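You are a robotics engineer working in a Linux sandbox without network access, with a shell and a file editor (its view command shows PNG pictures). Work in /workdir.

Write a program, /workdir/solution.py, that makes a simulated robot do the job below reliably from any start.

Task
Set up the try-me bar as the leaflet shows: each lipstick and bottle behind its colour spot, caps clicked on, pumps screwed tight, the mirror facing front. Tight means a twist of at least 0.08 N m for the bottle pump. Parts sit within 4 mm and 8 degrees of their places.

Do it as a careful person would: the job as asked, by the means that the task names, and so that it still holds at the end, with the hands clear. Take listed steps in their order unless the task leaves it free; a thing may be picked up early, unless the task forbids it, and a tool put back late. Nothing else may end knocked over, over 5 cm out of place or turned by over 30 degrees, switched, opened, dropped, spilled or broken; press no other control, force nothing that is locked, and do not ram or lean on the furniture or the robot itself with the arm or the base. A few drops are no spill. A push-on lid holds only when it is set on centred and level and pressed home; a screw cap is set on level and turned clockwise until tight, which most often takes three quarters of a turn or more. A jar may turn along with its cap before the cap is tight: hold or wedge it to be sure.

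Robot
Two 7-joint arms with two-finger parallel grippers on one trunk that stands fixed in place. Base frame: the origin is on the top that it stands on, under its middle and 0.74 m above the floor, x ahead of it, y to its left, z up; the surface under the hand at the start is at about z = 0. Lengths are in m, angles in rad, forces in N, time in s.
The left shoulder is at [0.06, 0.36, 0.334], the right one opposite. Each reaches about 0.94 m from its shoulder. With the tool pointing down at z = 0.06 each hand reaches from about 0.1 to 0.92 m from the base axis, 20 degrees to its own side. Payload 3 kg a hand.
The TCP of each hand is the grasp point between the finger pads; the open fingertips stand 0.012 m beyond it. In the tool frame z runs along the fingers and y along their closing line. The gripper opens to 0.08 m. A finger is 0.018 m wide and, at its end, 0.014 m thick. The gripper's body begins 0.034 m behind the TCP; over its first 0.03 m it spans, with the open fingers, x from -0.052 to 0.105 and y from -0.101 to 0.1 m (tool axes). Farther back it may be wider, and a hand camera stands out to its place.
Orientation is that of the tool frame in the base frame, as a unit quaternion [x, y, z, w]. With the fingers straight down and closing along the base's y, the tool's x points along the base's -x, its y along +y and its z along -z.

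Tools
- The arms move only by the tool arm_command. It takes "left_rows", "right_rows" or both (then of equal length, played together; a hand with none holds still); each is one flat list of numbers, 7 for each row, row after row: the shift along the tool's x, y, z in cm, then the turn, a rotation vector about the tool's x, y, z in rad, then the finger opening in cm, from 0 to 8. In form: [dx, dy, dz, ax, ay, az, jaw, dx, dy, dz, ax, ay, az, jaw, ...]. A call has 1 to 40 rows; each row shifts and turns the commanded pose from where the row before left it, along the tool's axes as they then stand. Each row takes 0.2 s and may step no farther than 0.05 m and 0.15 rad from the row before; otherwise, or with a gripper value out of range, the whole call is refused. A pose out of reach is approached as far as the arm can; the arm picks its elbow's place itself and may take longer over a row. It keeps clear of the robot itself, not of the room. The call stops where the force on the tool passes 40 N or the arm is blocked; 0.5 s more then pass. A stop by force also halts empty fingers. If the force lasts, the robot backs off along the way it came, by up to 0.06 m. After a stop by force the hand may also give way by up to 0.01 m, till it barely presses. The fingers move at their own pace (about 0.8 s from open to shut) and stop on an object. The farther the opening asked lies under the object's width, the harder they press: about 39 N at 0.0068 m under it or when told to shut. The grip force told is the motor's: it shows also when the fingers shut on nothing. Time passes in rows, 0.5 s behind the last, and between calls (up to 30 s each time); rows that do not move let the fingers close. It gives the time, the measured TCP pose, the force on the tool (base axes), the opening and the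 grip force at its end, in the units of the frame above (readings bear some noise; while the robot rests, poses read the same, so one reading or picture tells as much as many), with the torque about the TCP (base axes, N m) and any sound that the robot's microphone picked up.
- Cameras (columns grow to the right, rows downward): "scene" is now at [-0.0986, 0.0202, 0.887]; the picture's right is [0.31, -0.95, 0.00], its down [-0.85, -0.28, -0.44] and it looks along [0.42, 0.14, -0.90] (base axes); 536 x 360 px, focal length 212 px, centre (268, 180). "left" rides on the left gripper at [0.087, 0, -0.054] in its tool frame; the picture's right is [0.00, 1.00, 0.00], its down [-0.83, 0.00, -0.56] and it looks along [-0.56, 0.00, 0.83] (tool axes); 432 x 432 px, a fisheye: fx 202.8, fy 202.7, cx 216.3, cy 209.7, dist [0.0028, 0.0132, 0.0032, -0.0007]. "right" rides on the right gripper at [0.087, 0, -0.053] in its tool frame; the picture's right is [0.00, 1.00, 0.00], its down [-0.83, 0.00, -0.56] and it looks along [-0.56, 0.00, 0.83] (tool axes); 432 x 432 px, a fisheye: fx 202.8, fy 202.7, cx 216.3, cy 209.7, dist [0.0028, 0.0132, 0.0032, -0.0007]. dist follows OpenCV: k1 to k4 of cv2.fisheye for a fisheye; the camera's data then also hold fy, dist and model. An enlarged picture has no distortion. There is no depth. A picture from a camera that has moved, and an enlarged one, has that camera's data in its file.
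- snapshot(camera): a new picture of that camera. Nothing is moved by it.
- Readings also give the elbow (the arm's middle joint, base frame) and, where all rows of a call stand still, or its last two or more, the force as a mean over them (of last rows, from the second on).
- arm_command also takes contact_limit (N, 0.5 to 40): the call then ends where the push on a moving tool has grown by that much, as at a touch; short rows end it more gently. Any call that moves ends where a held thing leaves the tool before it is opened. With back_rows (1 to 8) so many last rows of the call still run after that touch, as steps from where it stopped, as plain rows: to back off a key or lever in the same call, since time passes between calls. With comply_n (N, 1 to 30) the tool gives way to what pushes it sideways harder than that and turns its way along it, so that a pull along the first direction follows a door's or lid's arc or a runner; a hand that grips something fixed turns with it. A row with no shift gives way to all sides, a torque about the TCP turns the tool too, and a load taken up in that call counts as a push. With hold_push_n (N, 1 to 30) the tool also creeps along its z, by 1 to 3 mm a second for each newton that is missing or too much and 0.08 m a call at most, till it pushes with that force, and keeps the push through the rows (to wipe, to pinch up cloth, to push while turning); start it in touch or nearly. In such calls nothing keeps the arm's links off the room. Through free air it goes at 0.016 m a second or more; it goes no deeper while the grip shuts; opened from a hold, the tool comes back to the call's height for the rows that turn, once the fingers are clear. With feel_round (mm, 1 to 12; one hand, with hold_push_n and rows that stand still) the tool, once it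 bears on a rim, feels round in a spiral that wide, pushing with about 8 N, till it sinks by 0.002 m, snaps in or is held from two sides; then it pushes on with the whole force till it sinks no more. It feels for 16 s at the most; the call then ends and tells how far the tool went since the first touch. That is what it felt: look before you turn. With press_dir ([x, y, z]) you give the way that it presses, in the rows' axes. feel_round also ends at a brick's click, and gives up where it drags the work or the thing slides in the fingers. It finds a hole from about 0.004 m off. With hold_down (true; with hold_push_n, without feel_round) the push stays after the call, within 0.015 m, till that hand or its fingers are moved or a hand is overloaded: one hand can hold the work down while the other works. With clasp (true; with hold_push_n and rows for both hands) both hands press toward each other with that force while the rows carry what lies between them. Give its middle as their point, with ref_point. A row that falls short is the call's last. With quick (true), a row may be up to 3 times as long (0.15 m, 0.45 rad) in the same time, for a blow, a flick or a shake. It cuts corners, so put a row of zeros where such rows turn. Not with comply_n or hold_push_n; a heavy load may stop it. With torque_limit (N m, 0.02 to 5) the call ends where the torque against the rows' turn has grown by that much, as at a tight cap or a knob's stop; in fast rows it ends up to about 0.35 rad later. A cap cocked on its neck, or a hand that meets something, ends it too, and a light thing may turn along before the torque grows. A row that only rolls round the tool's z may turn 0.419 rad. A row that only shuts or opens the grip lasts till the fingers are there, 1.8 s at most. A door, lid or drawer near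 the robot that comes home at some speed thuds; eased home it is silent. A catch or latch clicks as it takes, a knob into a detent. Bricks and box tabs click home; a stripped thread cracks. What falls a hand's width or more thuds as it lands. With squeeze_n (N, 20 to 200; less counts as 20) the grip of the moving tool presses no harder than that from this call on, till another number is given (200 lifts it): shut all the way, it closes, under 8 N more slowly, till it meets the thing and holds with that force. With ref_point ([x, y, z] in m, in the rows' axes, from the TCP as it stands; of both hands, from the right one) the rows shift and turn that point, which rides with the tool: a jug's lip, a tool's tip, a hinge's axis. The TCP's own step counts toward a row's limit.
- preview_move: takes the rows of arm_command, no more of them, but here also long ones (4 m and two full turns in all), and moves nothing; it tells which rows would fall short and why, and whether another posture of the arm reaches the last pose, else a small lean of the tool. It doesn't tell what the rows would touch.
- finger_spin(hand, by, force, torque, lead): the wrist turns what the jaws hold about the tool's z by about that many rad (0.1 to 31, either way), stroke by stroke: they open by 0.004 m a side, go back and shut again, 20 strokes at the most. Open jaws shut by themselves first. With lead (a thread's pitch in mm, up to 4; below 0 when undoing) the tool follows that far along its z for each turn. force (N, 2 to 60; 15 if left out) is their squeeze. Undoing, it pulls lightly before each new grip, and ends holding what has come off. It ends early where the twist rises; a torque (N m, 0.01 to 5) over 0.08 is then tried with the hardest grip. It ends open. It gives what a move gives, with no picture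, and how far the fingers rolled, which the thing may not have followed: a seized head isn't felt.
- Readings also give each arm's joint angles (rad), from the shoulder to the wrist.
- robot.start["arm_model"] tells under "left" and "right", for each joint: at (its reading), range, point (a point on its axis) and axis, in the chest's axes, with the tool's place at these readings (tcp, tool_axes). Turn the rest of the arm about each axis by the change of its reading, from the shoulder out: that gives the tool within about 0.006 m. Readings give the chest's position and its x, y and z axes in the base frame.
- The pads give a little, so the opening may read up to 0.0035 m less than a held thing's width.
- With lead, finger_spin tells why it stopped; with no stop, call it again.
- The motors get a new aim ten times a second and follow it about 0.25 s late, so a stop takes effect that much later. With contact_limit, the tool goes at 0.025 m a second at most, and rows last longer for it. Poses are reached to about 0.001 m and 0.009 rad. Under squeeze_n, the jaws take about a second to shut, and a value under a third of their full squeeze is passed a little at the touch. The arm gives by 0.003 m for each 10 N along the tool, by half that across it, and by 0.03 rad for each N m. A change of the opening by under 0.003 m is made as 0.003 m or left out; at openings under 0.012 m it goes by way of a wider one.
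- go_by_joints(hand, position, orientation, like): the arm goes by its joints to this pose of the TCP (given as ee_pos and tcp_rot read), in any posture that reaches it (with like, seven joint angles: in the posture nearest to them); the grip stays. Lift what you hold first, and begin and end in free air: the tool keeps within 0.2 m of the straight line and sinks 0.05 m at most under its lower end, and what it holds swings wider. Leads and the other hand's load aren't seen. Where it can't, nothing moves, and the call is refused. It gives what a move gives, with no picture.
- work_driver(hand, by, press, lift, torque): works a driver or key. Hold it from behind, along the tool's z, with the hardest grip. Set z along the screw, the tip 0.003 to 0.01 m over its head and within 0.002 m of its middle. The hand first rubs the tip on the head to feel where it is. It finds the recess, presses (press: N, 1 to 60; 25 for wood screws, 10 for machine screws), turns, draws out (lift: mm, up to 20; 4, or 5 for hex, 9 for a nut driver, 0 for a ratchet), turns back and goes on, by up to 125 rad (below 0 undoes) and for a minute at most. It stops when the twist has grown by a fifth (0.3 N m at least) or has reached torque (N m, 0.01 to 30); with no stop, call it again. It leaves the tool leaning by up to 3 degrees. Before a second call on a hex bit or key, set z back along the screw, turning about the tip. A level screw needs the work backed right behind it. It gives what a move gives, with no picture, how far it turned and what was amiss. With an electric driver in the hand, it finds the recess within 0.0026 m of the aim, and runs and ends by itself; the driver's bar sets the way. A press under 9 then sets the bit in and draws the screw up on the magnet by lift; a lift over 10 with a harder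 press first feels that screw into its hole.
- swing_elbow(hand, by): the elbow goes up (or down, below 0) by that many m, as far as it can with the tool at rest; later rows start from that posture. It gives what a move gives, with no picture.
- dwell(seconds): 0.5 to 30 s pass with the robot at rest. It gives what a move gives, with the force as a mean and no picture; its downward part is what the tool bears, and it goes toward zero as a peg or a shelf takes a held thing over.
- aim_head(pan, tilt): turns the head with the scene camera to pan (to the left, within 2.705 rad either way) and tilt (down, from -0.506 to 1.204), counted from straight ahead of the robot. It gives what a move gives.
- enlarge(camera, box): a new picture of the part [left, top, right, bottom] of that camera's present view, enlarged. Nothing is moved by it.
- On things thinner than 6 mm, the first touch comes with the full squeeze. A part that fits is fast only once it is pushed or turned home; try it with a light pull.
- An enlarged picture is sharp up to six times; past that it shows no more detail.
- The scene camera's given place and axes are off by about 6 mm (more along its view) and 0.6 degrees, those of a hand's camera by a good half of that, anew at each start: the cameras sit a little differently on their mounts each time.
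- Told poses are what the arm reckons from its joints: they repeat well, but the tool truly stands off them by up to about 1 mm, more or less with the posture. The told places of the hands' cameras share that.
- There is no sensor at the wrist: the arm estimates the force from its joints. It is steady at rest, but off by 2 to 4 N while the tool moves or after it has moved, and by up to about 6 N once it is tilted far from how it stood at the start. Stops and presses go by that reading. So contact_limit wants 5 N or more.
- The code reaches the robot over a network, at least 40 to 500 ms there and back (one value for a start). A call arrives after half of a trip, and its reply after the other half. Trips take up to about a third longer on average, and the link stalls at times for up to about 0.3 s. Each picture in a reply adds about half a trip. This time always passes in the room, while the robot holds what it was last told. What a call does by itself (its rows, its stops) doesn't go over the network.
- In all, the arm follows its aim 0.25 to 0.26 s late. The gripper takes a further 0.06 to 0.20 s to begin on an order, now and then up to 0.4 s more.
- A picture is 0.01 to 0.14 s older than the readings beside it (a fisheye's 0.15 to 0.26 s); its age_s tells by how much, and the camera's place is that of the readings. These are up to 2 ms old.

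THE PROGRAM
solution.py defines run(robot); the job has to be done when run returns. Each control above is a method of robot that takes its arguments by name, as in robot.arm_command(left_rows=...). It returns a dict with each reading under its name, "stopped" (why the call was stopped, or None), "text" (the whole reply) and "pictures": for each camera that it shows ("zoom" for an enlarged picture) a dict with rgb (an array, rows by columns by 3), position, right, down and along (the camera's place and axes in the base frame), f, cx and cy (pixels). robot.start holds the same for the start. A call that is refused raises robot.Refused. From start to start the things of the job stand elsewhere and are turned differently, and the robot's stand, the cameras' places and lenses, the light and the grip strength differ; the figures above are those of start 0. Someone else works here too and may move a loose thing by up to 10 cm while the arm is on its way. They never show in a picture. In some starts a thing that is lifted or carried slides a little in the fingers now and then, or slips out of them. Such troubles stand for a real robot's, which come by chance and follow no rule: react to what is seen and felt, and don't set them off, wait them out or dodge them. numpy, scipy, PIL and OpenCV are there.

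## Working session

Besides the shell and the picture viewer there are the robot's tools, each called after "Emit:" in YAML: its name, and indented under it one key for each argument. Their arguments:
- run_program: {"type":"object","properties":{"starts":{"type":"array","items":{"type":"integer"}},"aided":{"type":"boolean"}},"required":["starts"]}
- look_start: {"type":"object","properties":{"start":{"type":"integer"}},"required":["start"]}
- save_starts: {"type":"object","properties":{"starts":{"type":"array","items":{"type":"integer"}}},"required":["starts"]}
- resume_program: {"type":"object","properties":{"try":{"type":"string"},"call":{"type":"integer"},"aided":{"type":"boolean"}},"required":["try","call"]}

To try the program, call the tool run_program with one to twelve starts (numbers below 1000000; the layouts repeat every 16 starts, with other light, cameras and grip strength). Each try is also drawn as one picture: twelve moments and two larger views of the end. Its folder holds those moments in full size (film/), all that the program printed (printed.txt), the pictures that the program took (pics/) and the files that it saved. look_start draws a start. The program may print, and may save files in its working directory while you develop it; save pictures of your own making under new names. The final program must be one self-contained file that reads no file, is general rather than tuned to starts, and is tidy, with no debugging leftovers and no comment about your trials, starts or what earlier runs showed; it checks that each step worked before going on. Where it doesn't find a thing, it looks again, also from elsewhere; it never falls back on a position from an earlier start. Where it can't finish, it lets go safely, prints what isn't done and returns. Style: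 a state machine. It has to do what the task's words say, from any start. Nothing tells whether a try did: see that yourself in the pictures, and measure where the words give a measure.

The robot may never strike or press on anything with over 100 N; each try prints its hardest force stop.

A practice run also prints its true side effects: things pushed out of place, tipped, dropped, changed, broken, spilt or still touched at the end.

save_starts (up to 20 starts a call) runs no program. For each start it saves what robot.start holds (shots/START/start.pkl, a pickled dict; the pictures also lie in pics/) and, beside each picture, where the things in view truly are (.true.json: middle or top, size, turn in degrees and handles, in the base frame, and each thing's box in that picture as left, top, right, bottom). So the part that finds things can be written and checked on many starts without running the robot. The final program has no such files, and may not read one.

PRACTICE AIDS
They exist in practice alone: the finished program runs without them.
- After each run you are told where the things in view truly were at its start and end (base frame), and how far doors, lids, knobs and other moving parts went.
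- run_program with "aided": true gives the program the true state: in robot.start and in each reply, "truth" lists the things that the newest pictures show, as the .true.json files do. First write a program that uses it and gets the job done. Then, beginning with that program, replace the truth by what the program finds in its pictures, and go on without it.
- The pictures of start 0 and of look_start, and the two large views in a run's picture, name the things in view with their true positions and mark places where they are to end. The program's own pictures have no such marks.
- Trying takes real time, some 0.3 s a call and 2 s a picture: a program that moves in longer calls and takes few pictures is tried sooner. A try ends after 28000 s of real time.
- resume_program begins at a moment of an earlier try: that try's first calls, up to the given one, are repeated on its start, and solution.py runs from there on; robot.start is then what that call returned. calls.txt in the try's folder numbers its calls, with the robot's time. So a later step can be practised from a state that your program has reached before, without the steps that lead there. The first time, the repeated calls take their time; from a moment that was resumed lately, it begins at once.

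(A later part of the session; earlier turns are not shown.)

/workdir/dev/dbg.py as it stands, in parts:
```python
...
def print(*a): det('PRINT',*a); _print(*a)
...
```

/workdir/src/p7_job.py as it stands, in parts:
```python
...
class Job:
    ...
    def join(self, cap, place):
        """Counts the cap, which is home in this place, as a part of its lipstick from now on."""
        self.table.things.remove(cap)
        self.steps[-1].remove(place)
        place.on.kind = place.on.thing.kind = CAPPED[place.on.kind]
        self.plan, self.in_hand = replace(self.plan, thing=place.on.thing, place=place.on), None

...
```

```bash
cd /workdir; awk '/PRINT carry/{f=1} f' runs/034_start217/detail.txt | head -75 | cut -c1-330; grep -B12 -m1 "PRINT carry" runs/034_start217/detail.txt | cut -c1-250
```

```text
PRINT carry: the right hand has lost what it held
    t=1325.7 r {'squeeze': 25} p=[166.  -14.7 133.7] F=[0.0, 0.0, -0.3] o=0.5/0.0  
    t=1327.3 r {'squeeze': 200} p=[166.  -14.7 133.6] F=[0.0, 0.1, -0.4] o=10.4/0.2  
    t=1331.2 r {'squeeze': 200} p=[166.  -15.  200.2] F=[-0.2, -0.4, -0.7] o=79.7/0.0  
  seen#117 bar 0.88
  seen#117 plum lipstick 0.49
  seen#117 petal lipstick 0.39
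  seen#117 coral lipstick 0.45
  seen#117 capped ruby lipstick 0.63
  seen#117 mirror 0.73
  seen#117 swab pot 0.65
  seen#117 pump 0.61
  seen#117 pump 0.52
  seen#117 pump 0.63
  seen#117 pump 0.44
  seen#117 pecan bottle 0.65
  seen#117 buff bottle 0.70
  seen#117 cap 0.26
  seen#117 cap 0.18
  seen#117 petal lipstick 0.39
survey t=1429.5 wall 0.686 bar[348 -21] lea[499 -45] pec[402   6] buf[426  67] cap[358  80] cor[334  19] pet LOST plu[ 285 -103] pum[ 281 -297] pum[402   6] pum[426  67] mir[383 -74] mir[371 388] swa[ 344 -140] cap[108 -35] cap LOST cap[171 -93]
  round#118+4 petal lipstick lead [305 -44  28] like 0.43 at [309.9 -42.7  51.5] lean 0 axis [-0.  0.  1.] cpu 7
  round#122+5 cap lead [175 -14  16] like 0.45 at [190.7 -23.8  10.5] lean 90 axis [ 0.91 -0.42 -0.  ] cpu 3
== t=1517.7 petal lipstick->aside right cost 18.6 h41 tilt-0 w20 at [310. -43.] cpu 1.9 FALLEN 0 lean 0/0 to [ 550. -395.    0.]
  close#128 reach share 0.71 [0.9 0.1 0. ][-0.  -0.   8.1]
  close#129 reach share 0.62 [-0.   0.2  0. ][ 0.   0.  -1.3]
    t=1561.3 r {'contact': 6} p=[309.6 -42.4  58.8] F=[0.3, 0.2, -0.2] o=29.2/0.0  
    t=1568.8 r {'squeeze': 200} p=[309.  -42.4  57.1] F=[0.7, 1.0, 0.5] o=19.3/34.0  
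  grip#130 [-0.2 -0.5  0.1][ 0.  0. -0.]
    t=1576.8 r {'contact': 6} p=[ 550.5 -394.1   70. ] F=[-0.1, -0.3, 0.0] o=10.6/34.0 TOUCH 
    t=1578.5 r {'contact': 9} p=[ 550.8 -394.3   70.1] F=[-0.6, -0.6, 0.2] o=10.6/33.5 TOUCH 
  short 29.0
PRINT set_down: the petal lipstick meets something above the table
    t=1579.8 r {'squeeze': 200} p=[ 550.9 -394.3   70.1] F=[-0.4, -0.6, -0.3] o=10.6/34.2  
    t=1583.6 r {'contact': 6} p=[ 550.  -394.5   70.6] F=[-1.1, -0.5, 0.7] o=10.6/33.7 TOUCH 
    t=1585.4 r {'contact': 9} p=[ 550.3 -394.3   70.5] F=[-0.1, -0.6, 1.0] o=10.6/33.8 TOUCH 
  short 29.4
PRINT set_down: the petal lipstick meets something above the table
    t=1586.7 r {'squeeze': 200} p=[ 550.4 -394.3   70.5] F=[-0.1, -0.7, 0.5] o=10.6/34.5  
    t=1593.9 r {'contact': 6} p=[308.3 -42.3  85.9] F=[-0.5, 0.4, 1.2] o=10.4/33.9 TOUCH 
    t=1595.6 r {'contact': 9} p=[308.6 -42.   85.7] F=[-1.9, 1.6, 1.6] o=10.4/34.1 TOUCH 
  short 28.6
PRINT set_down: the petal lipstick meets something above the table
    t=1596.9 r {'squeeze': 200} p=[308.6 -42.3  85.8] F=[-1.5, 3.0, 0.6] o=10.4/33.9  
    t=1600.9 r {'contact': 6} p=[308.8 -42.5  85.7] F=[-0.2, 0.0, 0.7] o=10.4/33.9 TOUCH 
    t=1602.5 r {'contact': 9} p=[309.1 -42.4  85.6] F=[-0.7, -0.3, 1.1] o=10.4/33.8 TOUCH 
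  short 28.5
PRINT set_down: the petal lipstick meets something above the table
    t=1603.9 r {'squeeze': 200} p=[308.6 -42.7  85.8] F=[0.7, 1.7, 0.0] o=10.4/33.8  
    t=1607.8 r {'contact': 6} p=[308.3 -42.3  85.6] F=[1.4, 1.7, 0.9] o=10.4/34.1 TOUCH 
    t=1609.3 r {'contact': 9} p=[308.7 -42.2  85.6] F=[0.3, 0.8, 1.5] o=10.4/33.5 TOUCH 
  short 28.5
PRINT set_down: the petal lipstick meets something above the table
    t=1610.6 r {'squeeze': 200} p=[308.9 -42.4  85.7] F=[0.1, 2.7, 0.5] o=10.4/33.8  
    t=1612.1 r {'contact': 6} p=[308.9 -42.4  85.6] F=[0.0, 2.4, 1.3] o=10.4/33.5 TOUCH 
    t=1613.6 r {'contact': 9} p=[308.5 -42.3  85.5] F=[-0.3, 1.0, 1.1] o=10.4/34.1 TOUCH 
    t=1615.1 r {'squeeze': 200} p=[308.6 -43.2  85.3] F=[-0.3, -0.2, 0.0] o=20.3/0.1  
    t=1620.1 r {'squeeze': 200} p=[309.2 -42.6 199.6] F=[-1.1, -0.3, -1.0] o=79.9/0.1  
  seen#143 bar 0.85
  seen#143 plum lipstick 0.51
  seen#143 coral lipstick 0.54
  seen#143 capped ruby lipstick 0.69
  seen#143 mirror 0.70
  seen#143 swab pot 0.73
  seen#143 pump 0.65
  seen#143 pump 0.56
  seen#143 pump 0.60
  seen#143 pump 0.47
  seen#143 pecan bottle 0.75
  seen#143 buff bottle 0.62
  seen#143 petal lipstick 0.53
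survey t=1715.8 wall 0.686 bar[348 -21] lea[499 -45] pec[402   6] buf[426  67] cap[358  80] cor[334  19] pet[310 -42] plu[ 285 -103] pum[ 281 -297] pum[402   6] pum[426  67] mir[383 -74] mir[371 388] swa[ 344 -140] cap[108 -35] cap[172 -15] cap[171 -93]
== t=1715.8 cap->cap of the plum lipstick right cost 80.9 h16 tilt-58 w20 at [172. -15.] cpu 7.1 FALLEN 90 lean 32/58 to [ 286. -103.   52.]
  close#145 reach share 0.69 [ 0.2 -1.9  0.1][-0.6  0.   0.9]
    t=1762.6 r {'contact': 6} p=[185.4 -22.6  20.3] F=[-0.7, 0.0, -0.2] o=30.2/0.0  
    t=1261.5 l {'contact': 6} p=[357.4  81.9 104.5] F=[0.7, 1.5, 2.5] o=20.3/20.7  
    t=1270.0 l {'contact': 6} p=[358.5  81.3  85.3] F=[1.5, 1.4, 2.7] o=20.3/20.4 TOUCH 
  short 1.1
    t=1271.8 l {'contact': 14} p=[358.5  81.5  84.4] F=[0.8, 1.7, 2.8] o=20.2/20.0 TOUCH ['heard: snap']
    t=1273.4 l {'squeeze': 200} p=[357.8  81.5  84.8] F=[1.5, 0.9, 3.5] o=44.3/0.0  
  seen#101 capped ruby lipstick 0.80
== t=1275.2 cap->cap of the petal lipstick right cost 7.9 h32 tilt-0 w20 at [167. -15.] cpu 1.8
  close#103 reach share 0.76 [ 0.1 -0.3  0. ][ 0.  0. -0.]
    t=1314.0 r {'contact': 6} p=[167.  -14.9  31. ] F=[-0.2, -0.5, -0.2] o=30.8/0.1  
    t=1321.8 r {'squeeze': 25} p=[167.  -14.6  31.6] F=[-1.2, 0.3, -1.2] o=20.2/20.4  
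  grip#104 [ 0.3 -0.7 -0.4][ 0.  0. -0.]
    t=1324.2 r {} p=[166.  -14.7 133.5] F=[0.4, -0.1, -0.6] o=0.5/0.0 stopped in row 3 (right hand): the held thing left the tool; the commanded pose is now the measured one 
PRINT carry: the right hand has lost what it held
```

View /workdir/runs/034_start217/film.png

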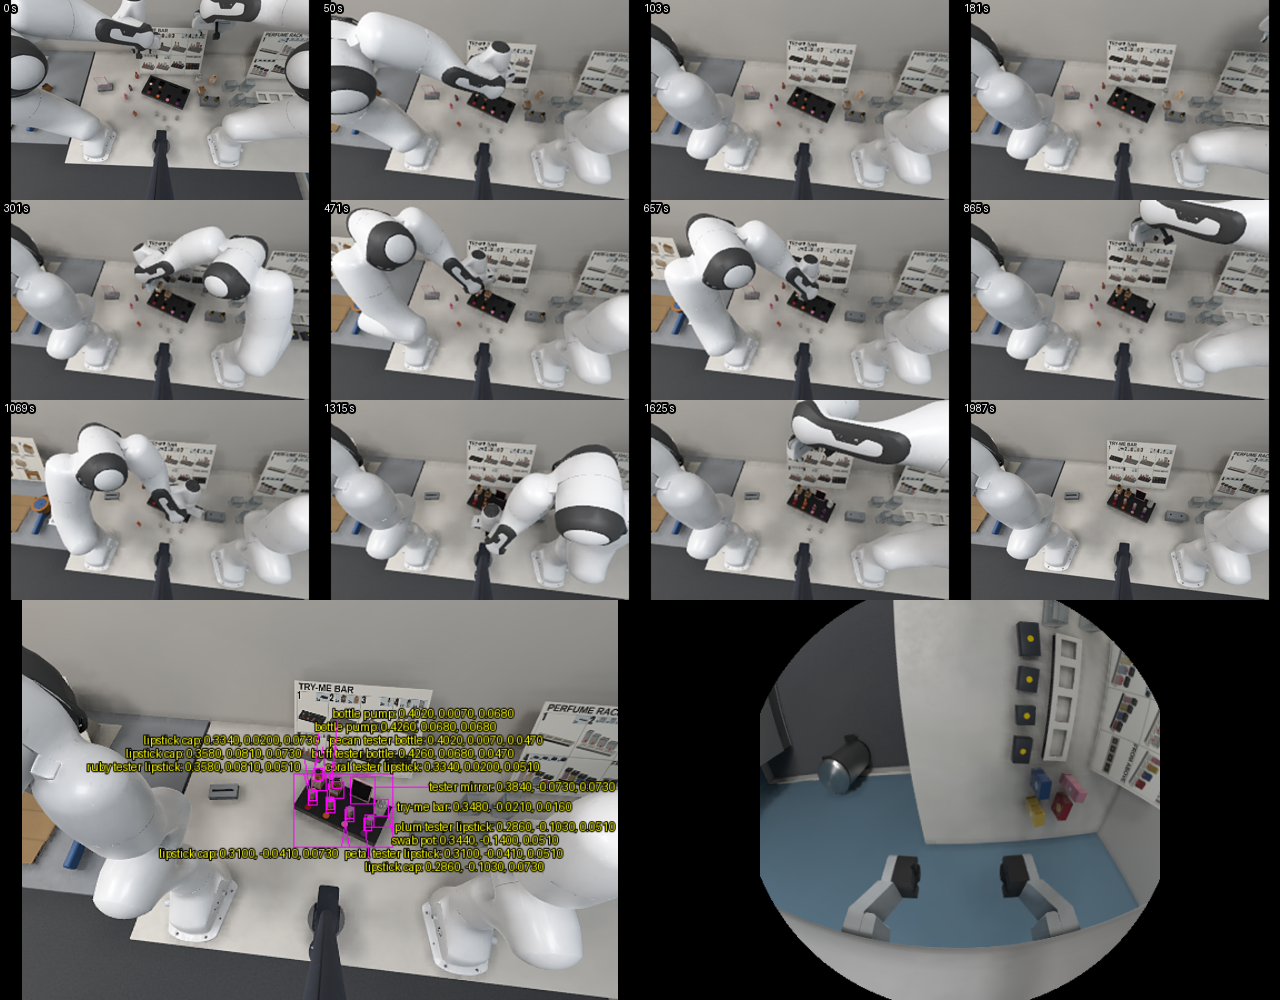

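```bash
cd /workdir; grep -A14 "petal lipstick->aside right" runs/031_start73/detail.txt | cut -c1-260; grep -h -i -B6 "force" runs/031_start73/detail.txt | cut -c1-260 | head -20; cat > dev/slid.py <<'E'
import glob,re
n=0
for f in sorted(glob.glob('/workdir/runs/0[23]*/detail.txt')):
    for blk in open(f).read().split('\n== ')[1:]:
        head=blk.split('\n')[0]; blk=blk.split('survey')[0]
        o=[(float(a),float(b)) for a,b in re.findall(r' o=([\d.]+)/([\d.]+)',blk) if float(b)>8]
        if not o: continue
        n+=1
        z=[float(m.split()[2]) for m in re.findall(r'load#\d+ \[([^\]]*)\]',blk)]
        lost='lost what' in blk
        if max(abs(a-o[0][0]) for a,b in o)>1.2 or any(abs(v)>1.5 for v in z) or lost:
            print(f.split('/')[-2],head[:60],list(dict.fromkeys(round(a) for a,b in o)),z,'LOST '+' '.join(re.findall(r'in row (\d+)[^\n]*left the tool',blk)) if lost else '')
print(n)
E
python3 dev/slid.py | cut -c1-150 | sed 's/t=[0-9.]* //; s/_start/_/; s/cost.* \(\[[0-9, ]*\] \[\)/\1/'
```

```text
== t=1877.4 petal lipstick->aside right cost 18.7 h41 tilt-0 w20 at [311. -40.] cpu 2.2 FALLEN 0 lean 0/0 to [ 550. -395.    0.]
    t=1888.8 l {} p=[228.8 -89.6 450.3] F=[1.4, -0.2, 0.5] o=44.2/0.1  ['hardest press of base, trunk or arm so far: 47 N']
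    t=1891.0 l {} p=[522.6 230.7 449.2] F=[0.7, -0.6, 0.4] o=44.2/0.0  ['hardest press of base, trunk or arm so far: 47 N']
    t=1893.5 l {} p=[438.4 655.6 449.6] F=[0.2, -1.2, 0.5] o=44.2/0.1  ['hardest press of base, trunk or arm so far: 47 N']
    t=1896.6 l {} p=[ 46.9 839.8 449.5] F=[0.2, -0.6, 1.1] o=44.2/0.1  ['hardest press of base, trunk or arm so far: 47 N']
    t=1899.1 r {} p=[ 458.8 -626.5  450. ] F=[0.0, -0.9, -1.3] o=79.9/0.0  ['hardest press of base, trunk or arm so far: 47 N']
    t=1901.7 r {} p=[ 498.9 -165.   450. ] F=[0.8, 0.6, -2.4] o=79.9/0.0  ['hardest press of base, trunk or arm so far: 47 N']
    t=1906.1 r {} p=[312.  -40.  279.6] F=[0.8, -0.9, -1.0] o=29.0/0.1  ['hardest press of base, trunk or arm so far: 47 N']
    t=1908.9 r {} p=[311.6 -40.1 102. ] F=[0.1, -0.2, -0.5] o=29.0/0.1  ['hardest press of base, trunk or arm so far: 47 N']
  close#207 reach share 0.68 [-0.2 -0.5  0. ][-0.   0.   2.8]
    t=1910.3 r {} p=[311.5 -40.6 102.1] F=[1.2, -0.1, -1.5] o=29.0/0.1  ['hardest press of base, trunk or arm so far: 47 N']
    t=1915.4 r {'contact': 6} p=[311.2 -40.3  58.1] F=[0.1, 0.7, 0.0] o=29.0/0.0  ['hardest press of base, trunk or arm so far: 47 N']
    t=1916.5 r {} p=[311.4 -40.5  56.3] F=[0.6, 0.7, 0.7] o=29.0/0.1  ['hardest press of base, trunk or arm so far: 47 N']
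    t=1917.4 r {} p=[311.4 -40.6  56.3] F=[0.6, 0.7, 0.7] o=29.0/0.1  ['hardest press of base, trunk or arm so far: 47 N']
    t=1918.3 r {} p=[311.3 -40.7  57.2] F=[0.7, 0.5, -0.5] o=29.0/0.2  ['hardest press of base, trunk or arm so far: 47 N']
    t=1535.6 r {'contact': 9} p=[336.3  19.7  56.5] F=[0.0, -1.8, -0.1] o=19.1/35.8 TOUCH 
  short -0.1
    t=1536.9 r {'squeeze': 200} p=[336.1  20.7  56.3] F=[0.3, -0.6, -0.4] o=43.2/0.0  
  seen#167 coral lipstick 0.73
== t=1538.4 ruby lipstick->ruby lipstick left cost 32.9 h41 tilt-12 w20 at [464. 183.] cpu 0.4
    joints [ 2.6  0.9 -2.1  2.   0.7  1.6 -0.6]
    t=1547.8 r {} p=[ 563.5 -133.8  423. ] F=[-0.9, 1.0, -0.8] o=43.2/0.1 stopped (right hand): the force on the tool passed its limit at 40 N (the readings are from after the stop); the commanded pose is now the measured one ['the right wrist leant on somethi
021_13 mirror->mirror left [70] [3.4] 
021_13 coral lipstick->coral lipstick right [19] [2.3] 
021_13 cap->cap of the petal lipstick right [20] [4.2] 
021_14 buff bottle->buff bottle right [36] [3.4] 
021_5 swab pot->swab pot right [36, 0] [] LOST 5
021_5 mirror->mirror left [6, 0] [] LOST 5
021_6 buff bottle->buff bottle left [36, 0] [] LOST 5
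021_6 coral lipstick->coral lipstick right [19, 0] [] LOST 11
021_7 plum lipstick->plum lipstick right [19, 0] [] LOST 8
022_17 mirror->mirror left [6, 0] [] 
022_18 pecan bottle->pecan bottle right [36, 0] [] LOST 4
022_20 swab pot->aside left [35, 0] [] 
022_20 ruby lipstick->ruby lipstick right [19] [2.6] 
022_24 plum lipstick->aside right [19] [2.0] 
022_25 buff bottle->buff bottle right [36] [4.0] 
022_25 plum lipstick->plum lipstick left [19] [6.2] 
022_25 coral lipstick->aside right [19, 13] [0.0, 15.3] 
022_25 cap->cap of the coral lipstick right [20] [10.2] 
023_16 pump->pump of the pecan bottle right [25] [0.5, 1.8, 0.3] 
023_16 pump->pump of the buff bottle right [25] [1.7] 
023_16 petal lipstick->petal lipstick left [19] [2.2] 
023_16 plum lipstick->plum lipstick right [19] [2.6] 
024_32 pump->pump of the pecan bottle left [25, 0] [] 
024_32 mirror->mirror left [6, 0] [] LOST 4
024_32 plum lipstick->plum lipstick right [19] [3.8] 
024_33 mirror->mirror left [6, 0] [] LOST 5
024_34 pump->pump of the buff bottle left [25, 0] [] 
024_34 ruby lipstick->ruby lipstick right [19, 0] [] 
024_34 cap->cap of the petal lipstick left [21, 0] [] 
024_34 cap->cap of the petal lipstick right [21, 0] [] 
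024_35 pump->pump of the buff bottle left [25] [2.3] 
024_35 mirror->mirror left [6, 0] [] 
024_35 petal lipstick->petal lipstick right [19] [3.6] 
024_35 ruby lipstick->ruby lipstick right [19, 0] [] 
024_35 coral lipstick->coral lipstick right [19, 0] [] 
024_35 plum lipstick->aside left [19] [2.9] 
024_35 cap->cap of the plum lipstick right [20, 0] [] LOST 4
024_35 cap->aside right [0, 20] [1.7, 0.0, -0.1] 
024_35 cap->cap of the coral lipstick left [0, 20] [0.0] 
024_35 cap->cap of the petal lipstick right [21, 20] [16.3] 
024_36 pecan bottle->pecan bottle right [36, 0] [] LOST 4
024_36 swab pot->swab pot right [36] [] LOST 11
024_36 mirror->mirror left [6, 0] [] 
024_36 ruby lipstick->ruby lipstick left [19, 0] [] 
024_36 ruby lipstick->aside left [19] [5.8] 
024_36 plum lipstick->plum lipstick right [19, 0] [] 
024_36 cap->cap of the petal lipstick right [20, 0] [] LOST 4
024_38 buff bottle->buff bottle left [36, 0] [] 
024_39 pecan bottle->pecan bottle right [36, 0] [] 
024_39 pump->pump of the pecan bottle left [25, 0] [] 
024_39 coral lipstick->coral lipstick left [19, 0] [] 
024_39 cap->aside left [20, 0] [] 
024_40 pecan bottle->pecan bottle right [36, 0] [] 
024_40 pump->pump of the pecan bottle left [25, 0] [] 
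024_40 cap->cap of the plum lipstick right [21, 0] [] 
024_40 cap->cap of the plum lipstick right [20] [2.0, 2.5, 1.7] 
024_42 mirror->mirror left [6, 0] [] 
024_42 plum lipstick->aside left [19, 0] [] 
024_42 plum lipstick->aside left [19] [9.1] 
025_100 pump->pump of the buff bottle left [25, 24] [4.4] 
025_104 pecan bottle->pecan bottle right [36, 0] [] LOST 5
025_104 buff bottle->buff bottle left [35] [2.6] 
025_107 mirror->mirror left [70] [2.5] 
025_109 mirror->mirror left [70, 0] [] LOST 4
025_109 ruby lipstick->ruby lipstick right [19] [3.5] 
025_110 mirror->mirror left [6, 0] [] LOST 4
028_48 mirror->mir left [6, 0] [] 
028_48 mirror->mir left [6, 0] [] 
028_48 mirror->mir left [6, 0] [] 
028_48 mirror->mir left [6, 0] [] 
028_49 mirror->mir left [6, 0] [] 
028_49 mirror->mir left [6, 0] [] 
028_53 mirror->mir left [6, 0] [] 
028_53 mirror->mir left [6, 0] [] 
028_53 mirror->mir left [6, 0] [] 
028_53 mirror->mir left [6, 0] [] 
028_55 mirror->mir left [6, 0] [] 
028_55 mirror->mir left [6, 0] [] 
028_55 mirror->mir right [6, 0] [] 
028_55 mirror->mir right [6, 0] [] 
028_56 mirror->mir left [6, 0] [] 
028_56 mirror->mir left [6, 0] [] 
028_56 mirror->mir left [6, 0] [] 
028_56 mirror->mir left [70, 0] [] 
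028_57 mirror->mir left [6, 0] [] 
028_57 mirror->mir right [6, 0] [] 
028_57 mirror->mir left [6, 0] [] 
028_57 mirror->mir left [6, 0] [] 
028_59 mirror->mir left [70, 0] [] 
028_59 mirror->mir left [70, 0] [] 
028_59 mirror->mir left [70, 0] [] 
028_59 mirror->mir left [70, 0] [] 
028_61 mirror->mir left [70, 0] [] 
028_61 mirror->mir left [70, 0] [] 
028_61 mirror->mir left [70, 0] [] 
028_63 mirror->mir left [70, 0] [] 
029_112 mirror->mirror left [6] [3.1] 
029_113 pump->pump of the pecan bottle left [25] [1.8] 
029_121 cap->cap of the plum lipstick left [20] [3.2] 
029_126 mirror->mirror left [6] [0.0, 1.9] 
030_49 mirror->mir left [6, 0] [] 
030_49 mirror->mir left [6, 0] [] 
030_50 mirror->mir left [6, 0] [] 
030_50 mirror->mir left [6, 0] [] 
030_50 mirror->mir left [6, 0] [] 
030_50 mirror->mir left [6, 0] [] 
030_51 mirror->mir left [6, 0] [] 
030_51 mirror->mir left [6, 0] [] 
030_51 mirror->mir left [6, 0] [] 
030_51 mirror->mir left [6, 0] [] 
030_53 mirror->mir left [6, 0] [] 
030_53 mirror->mir left [6, 0] [] 
030_53 mirror->mir left [6, 0] [] 
030_53 mirror->mir left [6, 0] [] 
030_53 mirror->mir left [6] [5.0] 
030_55 mirror->mir left [6, 0] [] 
030_55 mirror->mir right [6, 0] [] 
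030_55 mirror->mir right [6, 0] [] 
030_55 mirror->mir right [6, 0] [] 
030_58 mirror->mir left [6, 0] [] 
030_58 mirror->mir left [70, 0] [] 
030_58 mirror->mir left [6, 0] [] 
030_58 mirror->mir left [6, 0] [] 
030_59 mirror->mir left [70, 0] [] 
030_59 mirror->mir left [70, 0] [] 
030_59 mirror->mir left [70, 0] [] 
030_59 mirror->mir left [70, 0] [] 
030_61 mirror->mir left [70, 0] [] 
030_61 mirror->mir left [6, 0] [] 
030_61 mirror->mir left [70, 0] [] 
030_61 mirror->mir left [6, 0] [] 
030_63 mirror->mir left [70, 0] [] 
030_63 mirror->mir left [70, 0] [] 
030_63 mirror->mir left [70, 0] [] 
030_63 mirror->mir left [70, 0] [] 
031_64 swab pot->aside right [35, 0] [] 
031_64 buff bottle->buff bottle right [36, 0] [] 
031_64 pump->pump of the pecan bottle left [25, 0] [] 
031_64 cap->cap of the petal lipstick left [20, 0] [] 
031_64 cap->cap of the plum lipstick left [20, 0] [] LOST 11
031_66 swab pot->aside left [35, 0] [] 
031_66 petal lipstick->petal lipstick left [19, 0] [] 
031_66 ruby lipstick->ruby lipstick right [19, 0] [] 
031_66 cap->aside left [20, 0] [] 
031_67 pump->pump of the pecan bottle left [25, 0] [] 
031_67 plum lipstick->aside left [19, 0] [] 
031_67 cap->cap of the ruby lipstick right [20, 0] [] 
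031_69 petal lipstick->aside left [19, 0] [] 
031_69 pecan bottle->pecan bottle left [36, 0] [] 
031_69 plum lipstick->plum lipstick left [19, 0] [] 
031_69 ruby lipstick->ruby lipstick right [19] [3.0] 
031_70 swab pot->swab pot right [35, 0] [] 
031_70 mirror->mirror left [6, 0] [] 
031_70 petal lipstick->petal lipstick left [19, 0] [] 
031_70 cap->cap of the coral lipstick left [20, 0] [] 
031_73 pecan bottle->pecan bottle right [36, 0] [] 
031_73 pump->pump of the buff bottle left [25, 0] [] 
031_73 mirror->mirror left [6, 0] [] 
031_73 mirror->mirror left [6] [12.8] 
031_74 buff bottle->buff bottle right [36, 0] [] LOST 4
031_74 pump->pump of the pecan bottle right [25, 0] [] 
031_74 mirror->mirror left [6, 0] [] 
031_74 ruby lipstick->ruby lipstick right [19, 0] [] 
031_74 plum lipstick->aside left [19, 0] [] 
031_76 coral lipstick->coral lipstick right [19, 0] [] 
031_79 buff bottle->buff bottle right [36, 0] [] 
031_79 swab pot->aside right [35, 0] [] LOST 30
031_79 petal lipstick->petal lipstick left [19, 0] [] 
031_79 cap->cap of the coral lipstick left [20, 0] [] 
031_79 cap->cap of the ruby lipstick left [20, 0] [] LOST 11
034_211 pump->pump of the buff bottle left [25] [1.9] 
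034_212 cap->cap of the petal lipstick right [21, 0] [] LOST 5
034_212 cap->cap of the plum lipstick right [20, 0] [] LOST 12
034_213 mirror->mirror left [6] [8.0] 
034_215 pump->pump of the buff bottle left [25] [2.2] 
034_215 cap->cap of the plum lipstick right [20] [] LOST 7
034_216 mirror->mirror left [6] [12.5] 
034_217 cap->cap of the petal lipstick right [20] [] LOST 3
034_217 petal lipstick->aside right [19, 11, 10] [] 
1271
```

```bash
cd /workdir; grep -A3 "passed its limit" runs/031_start73/detail.txt | cut -c1-520; grep "joints \[" runs/0[23]*/detail.txt | sed 's/runs.//; s/.detail.txt: *joints//; s/_start/_/' | paste - - ; grep -l "hardest press" runs/*/detail.txt; grep " wall " runs/031_start73/detail.txt runs/034_start212/detail.txt | cut -c1-70 | sed -n '1p;$p'; ls dev/*.py | tr '\n' ' '
```

```text
    t=1547.8 r {} p=[ 563.5 -133.8  423. ] F=[-0.9, 1.0, -0.8] o=43.2/0.1 stopped (right hand): the force on the tool passed its limit at 40 N (the readings are from after the stop); the commanded pose is now the measured one ['the right wrist leant on something, up to 44 N', 'hardest press of base, trunk or arm so far: 36 N']
    joints [ 1.3  0.3 -1.3  1.7  1.   1.8 -0.6]
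    t=1548.8 r {} p=[ 563.7 -133.7  422.9] F=[-0.8, 1.1, -0.6] o=43.2/0.0 stopped (right hand): the arm was blocked (hand on something outside); the commanded pose is now the measured one ['the right wrist leant on something, up to 47 N', 'hardest press of base, trunk or arm so far: 47 N']
    t=1551.5 l {} p=[481.8 589.  449.9] F=[-0.8, -0.3, 0.2] o=43.2/0.0  ['the right wrist leant on something, up to 21 N', 'hardest press of base, trunk or arm so far: 47 N']
021_0 [ 0.4 -0.5 -0.9  2.  -0.4  1.4  0.3]	021_0 [ 2.8  0.7 -2.1  2.   0.6  1.5 -0.5]
021_10 [ 1.9 -0.5 -0.9  2.  -0.4  1.4  0.3]	021_11 [ 2.3 -0.6 -1.   2.  -0.5  1.5  0.4]
021_12 [ 2.4 -0.6 -1.   2.  -0.5  1.5  0.4]	021_14 [ 2.2 -0.5 -0.9  2.  -0.4  1.4  0.3]
021_15 [-0.9  0.6  2.1  2.  -0.5  1.5  0.5]	021_3 [ 1.9 -0.4 -0.8  2.  -0.3  1.4  0.2]
021_3 [ 2.2 -0.5 -0.9  2.  -0.4  1.4  0.3]	021_9 [-0.2 -0.4  0.9  2.   0.3  1.4 -0.3]
021_9 [ 2.7  0.8 -2.1  2.   0.7  1.6 -0.6]	022_19 [ 1.9 -0.4 -0.8  2.  -0.3  1.4  0.2]
022_19 [ 0.3 -0.4 -0.8  2.  -0.3  1.4  0.2]	022_24 [ 0.3 -0.4 -0.9  2.  -0.3  1.4  0.3]
022_24 [ 0.3 -0.4 -0.8  2.  -0.3  1.4  0.3]	023_16 [ 1.8  0.8 -2.1  2.   0.7  1.6 -0.6]
023_16 [ 1.9  0.8 -2.1  2.   0.6  1.6 -0.5]	023_16 [ 2.8  0.9 -2.1  2.   0.8  1.7 -0.6]
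023_16 [ 2.8  0.7 -2.1  2.   0.6  1.5 -0.5]	024_32 [ 2.8  0.7 -2.1  2.   0.6  1.6 -0.5]
024_34 [ 2.  -0.5 -0.9  2.  -0.4  1.4  0.3]	024_34 [ 2.3 -0.6 -1.   2.  -0.5  1.5  0.4]
024_34 [ 0.   1.3  2.2  1.9 -1.1  2.   0.8]	024_35 [ 1.9 -0.4 -0.8  2.  -0.3  1.4  0.2]
024_36 [-2.2 -0.8  1.1  2.   0.7  1.6 -0.6]	024_36 [-0.4 -0.4  0.8  2.   0.3  1.4 -0.3]
024_36 [ 0.2 -0.4 -0.8  2.  -0.3  1.4  0.3]	024_36 [ 2.7  0.9 -2.1  2.   0.7  1.6 -0.6]
024_38 [ 2.1 -0.5 -0.9  2.  -0.3  1.4  0.3]	024_38 [-1.5 -0.5  0.9  2.   0.4  1.4 -0.3]
024_38 [-1.5 -0.5  0.9  2.   0.4  1.4 -0.3]	024_40 [ 1.7  0.7 -2.1  2.   0.6  1.6 -0.5]
025_100 [-0.5 -0.4  0.9  2.   0.3  1.4 -0.3]	025_100 [-0.3 -0.4  0.9  2.   0.3  1.4 -0.3]
025_100 [ 2.5  0.8 -2.1  2.   0.7  1.6 -0.5]	025_100 [ 2.6  0.9 -2.1  2.   0.8  1.7 -0.6]
025_101 [-0.9  0.7  2.1  2.  -0.6  1.5  0.5]	025_106 [ 2.  -0.4 -0.8  2.  -0.3  1.4  0.3]
025_107 [ 2.4 -0.6 -1.   2.  -0.5  1.5  0.4]	025_108 [ 2.4 -0.6 -1.   2.  -0.5  1.5  0.4]
025_110 [ 2.2 -0.5 -0.9  2.  -0.4  1.4  0.3]	029_114 [ 2.  -0.5 -0.9  2.  -0.4  1.4  0.3]
029_114 [ 2.3 -0.6 -1.   2.  -0.5  1.5  0.4]	029_115 [ 1.9 -0.4 -0.8  2.  -0.3  1.4  0.2]
029_115 [ 2.2 -0.4 -0.9  2.1 -0.3  1.4  0.3]	029_115 [ 2.3 -0.5 -1.   2.  -0.4  1.5  0.4]
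029_118 [ 2.2 -0.5 -0.9  2.  -0.4  1.4  0.3]	029_121 [-0.2 -0.4  0.9  2.   0.3  1.4 -0.3]
029_121 [ 1.8 -0.4 -0.8  2.  -0.3  1.4  0.2]	029_121 [ 2.6  0.9 -2.1  2.   0.7  1.6 -0.6]
029_126 [ 2.2 -0.5 -0.9  2.  -0.4  1.4  0.3]	031_66 [ 2.  -0.5 -0.9  2.  -0.4  1.4  0.3]
031_66 [ 2.8  0.7 -2.1  2.   0.6  1.6 -0.5]	031_67 [ 1.9 -0.4 -0.8  2.  -0.3  1.4  0.2]
031_67 [ 2.2 -0.5 -0.9  2.  -0.4  1.4  0.3]	031_69 [ 0.1 -0.4  0.9  2.   0.4  1.4 -0.3]
031_70 [ 2.1 -0.4 -0.9  2.  -0.3  1.4  0.3]	031_73 [ 2.6  0.8 -2.1  2.   0.7  1.6 -0.6]
031_73 [ 1.9 -0.4 -0.8  2.  -0.3  1.4  0.2]	031_73 [ 2.6  0.9 -2.1  2.   0.7  1.6 -0.6]
031_73 [ 1.3  0.3 -1.3  1.7  1.   1.8 -0.6]	031_74 [ 2.  -0.5 -0.9  2.  -0.4  1.4  0.3]
031_76 [ 2.4 -0.6 -1.   2.  -0.5  1.5  0.4]	031_76 [-1.6 -0.6  1.   2.   0.5  1.5 -0.4]
031_79 [ 0.3 -0.4 -0.8  2.  -0.3  1.4  0.3]	034_210 [ 2.  -0.5 -0.9  2.  -0.4  1.4  0.3]
034_210 [ 2.3 -0.6 -1.   2.  -0.5  1.5  0.4]	034_211 [ 1.9 -0.4 -0.8  2.  -0.3  1.4  0.3]
034_211 [ 2.2 -0.5 -0.9  2.  -0.4  1.4  0.3]	034_212 [-0.5 -0.4  0.9  2.   0.3  1.4 -0.3]
034_212 [-0.3 -0.4  0.9  2.   0.3  1.4 -0.3]	034_212 [ 2.5  0.8 -2.1  2.   0.6  1.6 -0.5]
034_212 [ 2.7  0.9 -2.1  2.   0.7  1.6 -0.6]	034_214 [ 2.1 -0.4 -0.9  2.  -0.3  1.4  0.3]
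034_217 [-0.2 -0.4  0.9  2.   0.3  1.4 -0.3]	034_217 [ 2.7  0.8 -2.1  2.   0.7  1.6 -0.6]
034_219 [ 2.4 -0.6 -1.   2.  -0.5  1.5  0.4]	
runs/024_start35/detail.txt
runs/031_start73/detail.txt
runs/031_start73/detail.txt:survey t=162.2 wall 0.686 bar[349 -20] lea
runs/034_start212/detail.txt:survey t=2141.7 wall 0.686 bar[350 -10] l
dev/base0.py dev/c1.py dev/c2.py dev/c3.py dev/c4.py dev/c5.py dev/c6.py dev/c7.py dev/c8.py dev/c9.py dev/cal0.py dev/cal1.py dev/cal2.py dev/cal3.py dev/cal4.py dev/cal5.py dev/cal6.py dev/cases.py dev/cl.py dev/comp.py dev/crop.py dev/cross.py dev/cs.py dev/data.py dev/dbg.py dev/dep.py dev/dims.py dev/dims2.py dev/drop1.py dev/drop2.py dev/drop3.py dev/e1.py dev/e2.py dev/e3.py dev/ed.py dev/ed1.py dev/ed10.py dev/ed11.py dev/ed12.py dev/ed13.py dev/ed14.py dev/ed15.py dev/ed16.py dev/ed17.py dev/ed18.py dev/ed19.py dev/ed2.py dev/ed20.py dev/ed21.py dev/ed22.py dev/ed3.py dev/ed4.py dev/ed5.py dev/ed6.py dev/ed7.py dev/ed8.py dev/ed9.py dev/exp1.py dev/exp2.py dev/exp3.py dev/f1.py dev/f2.py dev/f3.py dev/f4.py dev/f5.py dev/f6.py dev/f7.py dev/f8.py dev/fall.py dev/fall2.py dev/falls.py dev/fk.py dev/fp2.py dev/fplan.py dev/g1.py dev/h1.py dev/h2.py dev/h3.py dev/h4.py dev/h5.py dev/held.py dev/i2.py dev/i3.py dev/i4.py dev/idf.py dev/insp.py dev/kin.py dev/lay.py dev/log.py dev/m1.py dev/m2.py dev/m3.py dev/m4.py dev/m5.py dev/m6.py dev/m7.py dev/mc.py dev/mcv.py dev/mir.py dev/ml.py dev/ml2.py dev/pl.py dev/plan1.py dev/pres.py dev/rel.py dev/s2.py dev/s3.py dev/seats.py dev/show.py dev/sim.py dev/slid.py dev/slide.py dev/spots.py dev/sub.py dev/t1.py dev/t2.py dev/t3.py dev/t4.py dev/t5.py dev/tiles.py dev/util.py dev/watch.py 
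```

```bash
cd /workdir/dev; cat fk.py | head -30; head -20 kin.py; grep -m2 -B3 "leant\|hardest" ../runs/024_start35/detail.txt | cut -c1-330; for r in 034_start212 034_start217 023_start16 025_start100 021_start15; do grep -A1 "joints.* -\?2\.[12]  [12]\." ../runs/$r/detail.txt | cut -c1-70 | grep -v "^--" | paste - -; done
```

```text
from pl import *
AM=pickle.load(open(sorted(glob.glob('/workdir/shots/*/start.pkl'))[0],'rb'))['arm_model']
def fk(side,q):
    m=AM[side]; T=pose((0,0,.3338)); out=[]
    for p,ax,at,a in zip(m['point'],m['axis'],m['at'],q):
        p=np.array(p); out.append((apply(T,p),T[:3,:3]@ax))
        T=T@pose(p)@pose(turn=np.array(ax)*(a-at))@pose(-p)
    return out
if __name__=='__main__':
    A=dict(zip(('left','right'),fake_rig(upright(.69)).arms)); rows=[]
    for d in sorted(glob.glob('/workdir/runs/02[1-4]*/detail.txt')):
        run=d.split('/')[-2]
        for e in load(run):
            if e['tag'] in('grip','seat/measure_load') and lean_of(e['tool']@DOWN)>30*DEG:
                a=A[e['hand']]; T=e['tool']; q=e['readings'][a.side+'_joint angles']; o=fk(a.side,q)
                dist,b,_=a.posture(T); z=T[:3,2]; out=z[:2]@(np.cos(b),np.sin(b)); side=z[:2]@(-np.sin(b),np.cos(b))
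                P=apply(T,(0,0,-.207)); hs=b+np.array([-1,0,1]); back=unit(np.cross(np.cross(np.c_[np.cos(hs),np.sin(hs),0*hs],z),z))
                rows.append((round(out,2),round(side,2),round(dist,2),round((o[5][0]-P)[2]/.088,2),round(back[:,2].min(),2),round(back[1,2],2),round(q[2],1),round(q[4],1),round(q[5],1)))
    print('out side dist | uz true, min, mid | q3 q5 q6')
    for r in sorted(set(rows)): print(*r,end=' ; ')
import numpy as np
np.set_printoptions(precision=3,suppress=True,linewidth=160)
U,F=np.hypot(.316,.0825),np.hypot(.384,.0825); au,af=np.arctan2(.0825,.316),np.arctan2(.0825,.384)
def ik(r,z,t):  # r: wrist point distance, z tcp height, t>0: wrist leans outward
    wz=z+.207*np.cos(t)-.334
    x,y=r-.088*np.cos(t),wz+.088*np.sin(t)
    d=np.hypot(x,y); c=(d*d-U*U-F*F)/(2*U*F)
    if abs(c)>1: return None
    b=np.arccos(c); a=np.arctan2(x,y)-np.arctan2(F*np.sin(b),U+F*np.cos(b))
    q2=a-au; q4=b+au+af; return q2,q4,np.pi-q2-q4+t
print(ik(.4914,.2544,0))
for t in (-60,-48,-36,-24,-12,0,12,24,36,48,60):
    o=[]
    for z in(.015,.03,.06,.1,.13,.2,.28):
        ok=[r for r in np.arange(.1,.9,.002) if (q:=ik(r,z,np.radians(t))) and abs(q[0])<1.72 and .55<q[1]<3.03 and -.57<q[2]<3.12]
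        o.append(f"{min(ok):.3f}-{max(ok):.2f}")
    print(t,*o)
    t=2462.2 r {'contact': 6} p=[ 510.8 -324.1   18.7] F=[-0.4, 0.8, 1.6] o=30.2/0.0  
    t=2465.4 r {'squeeze': 25} p=[ 510.8 -324.1   18.7] F=[-0.6, 0.8, 1.5] o=20.2/21.4  
  grip#260 [ 0.1 -0.1 -0.3][ 0. -0. -0.]
    t=2470.1 r {} p=[ 509.5 -287.   135. ] F=[4.7, -0.1, 2.2] o=20.2/21.0 stopped in row 16 (right hand): the arm was blocked (hand on something outside); the commanded pose is now the measured one ['the right wrist leant on something, up to 221 N', 'hardest press of base, trunk or arm so far: 211 N']
PRINT carry: the right arm did not get there (stopped in row 16 (right hand): the arm was blocked (hand on something outside); the commanded pose is now the measured one)
    t=2471.2 r {'squeeze': 25} p=[ 509.5 -287.4  134.9] F=[0.5, 1.5, 1.6] o=20.2/21.4  ['the right wrist leant on something, up to 9 N', 'hardest press of base, trunk or arm so far: 211 N']
    joints [ 2.5  0.8 -2.1  2.   0.6  1.6 -0.5]	  close#82 reach share 0.87 [ 0.2 -0.1 -0. ][ 0.  -0.   2.2]
    joints [ 2.7  0.9 -2.1  2.   0.7  1.6 -0.6]	  close#94 reach share 0.08 LOST
    joints [ 2.7  0.8 -2.1  2.   0.7  1.6 -0.6]	  close#91 reach share 0.85 [ 0.7 -0.1  0.1][ 0.5 -0.  -2.4]
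    joints [ 1.8  0.8 -2.1  2.   0.7  1.6 -0.6]	    t=1633.0 r {} p=[463.2 -99.4 450.5] F=[-0.8, 1.1, -0.3] o=34.5/0.2
    joints [ 1.9  0.8 -2.1  2.   0.6  1.6 -0.5]	    t=1754.5 r {} p=[458.  -91.7 450.2] F=[0.4, 0.7, -0.8] o=34.5/0.0 
    joints [ 2.8  0.9 -2.1  2.   0.8  1.7 -0.6]	    t=1837.8 r {} p=[440.6 -67.4 450.2] F=[-1.0, 0.0, 0.7] o=34.5/0.0 
    joints [ 2.8  0.7 -2.1  2.   0.6  1.5 -0.5]	    t=2776.2 r {} p=[ 471.1 -111.8  450.2] F=[-0.4, 1.0, 0.3] o=29.9/0
    joints [ 2.5  0.8 -2.1  2.   0.7  1.6 -0.5]	  close#81 reach share 0.89 [-0.6 -0.6  0.1][-0.4 -0.  -1.9]
    joints [ 2.6  0.9 -2.1  2.   0.8  1.7 -0.6]	  close#87 reach share 0.91 [-1.1 -0.4 -0. ][-0.  -0.   0.1]
    joints [-0.9  0.6  2.1  2.  -0.5  1.5  0.5]	  close#81 reach share 0.85 [-2.2 -1.4  0. ][0.  0.  3.2]
```

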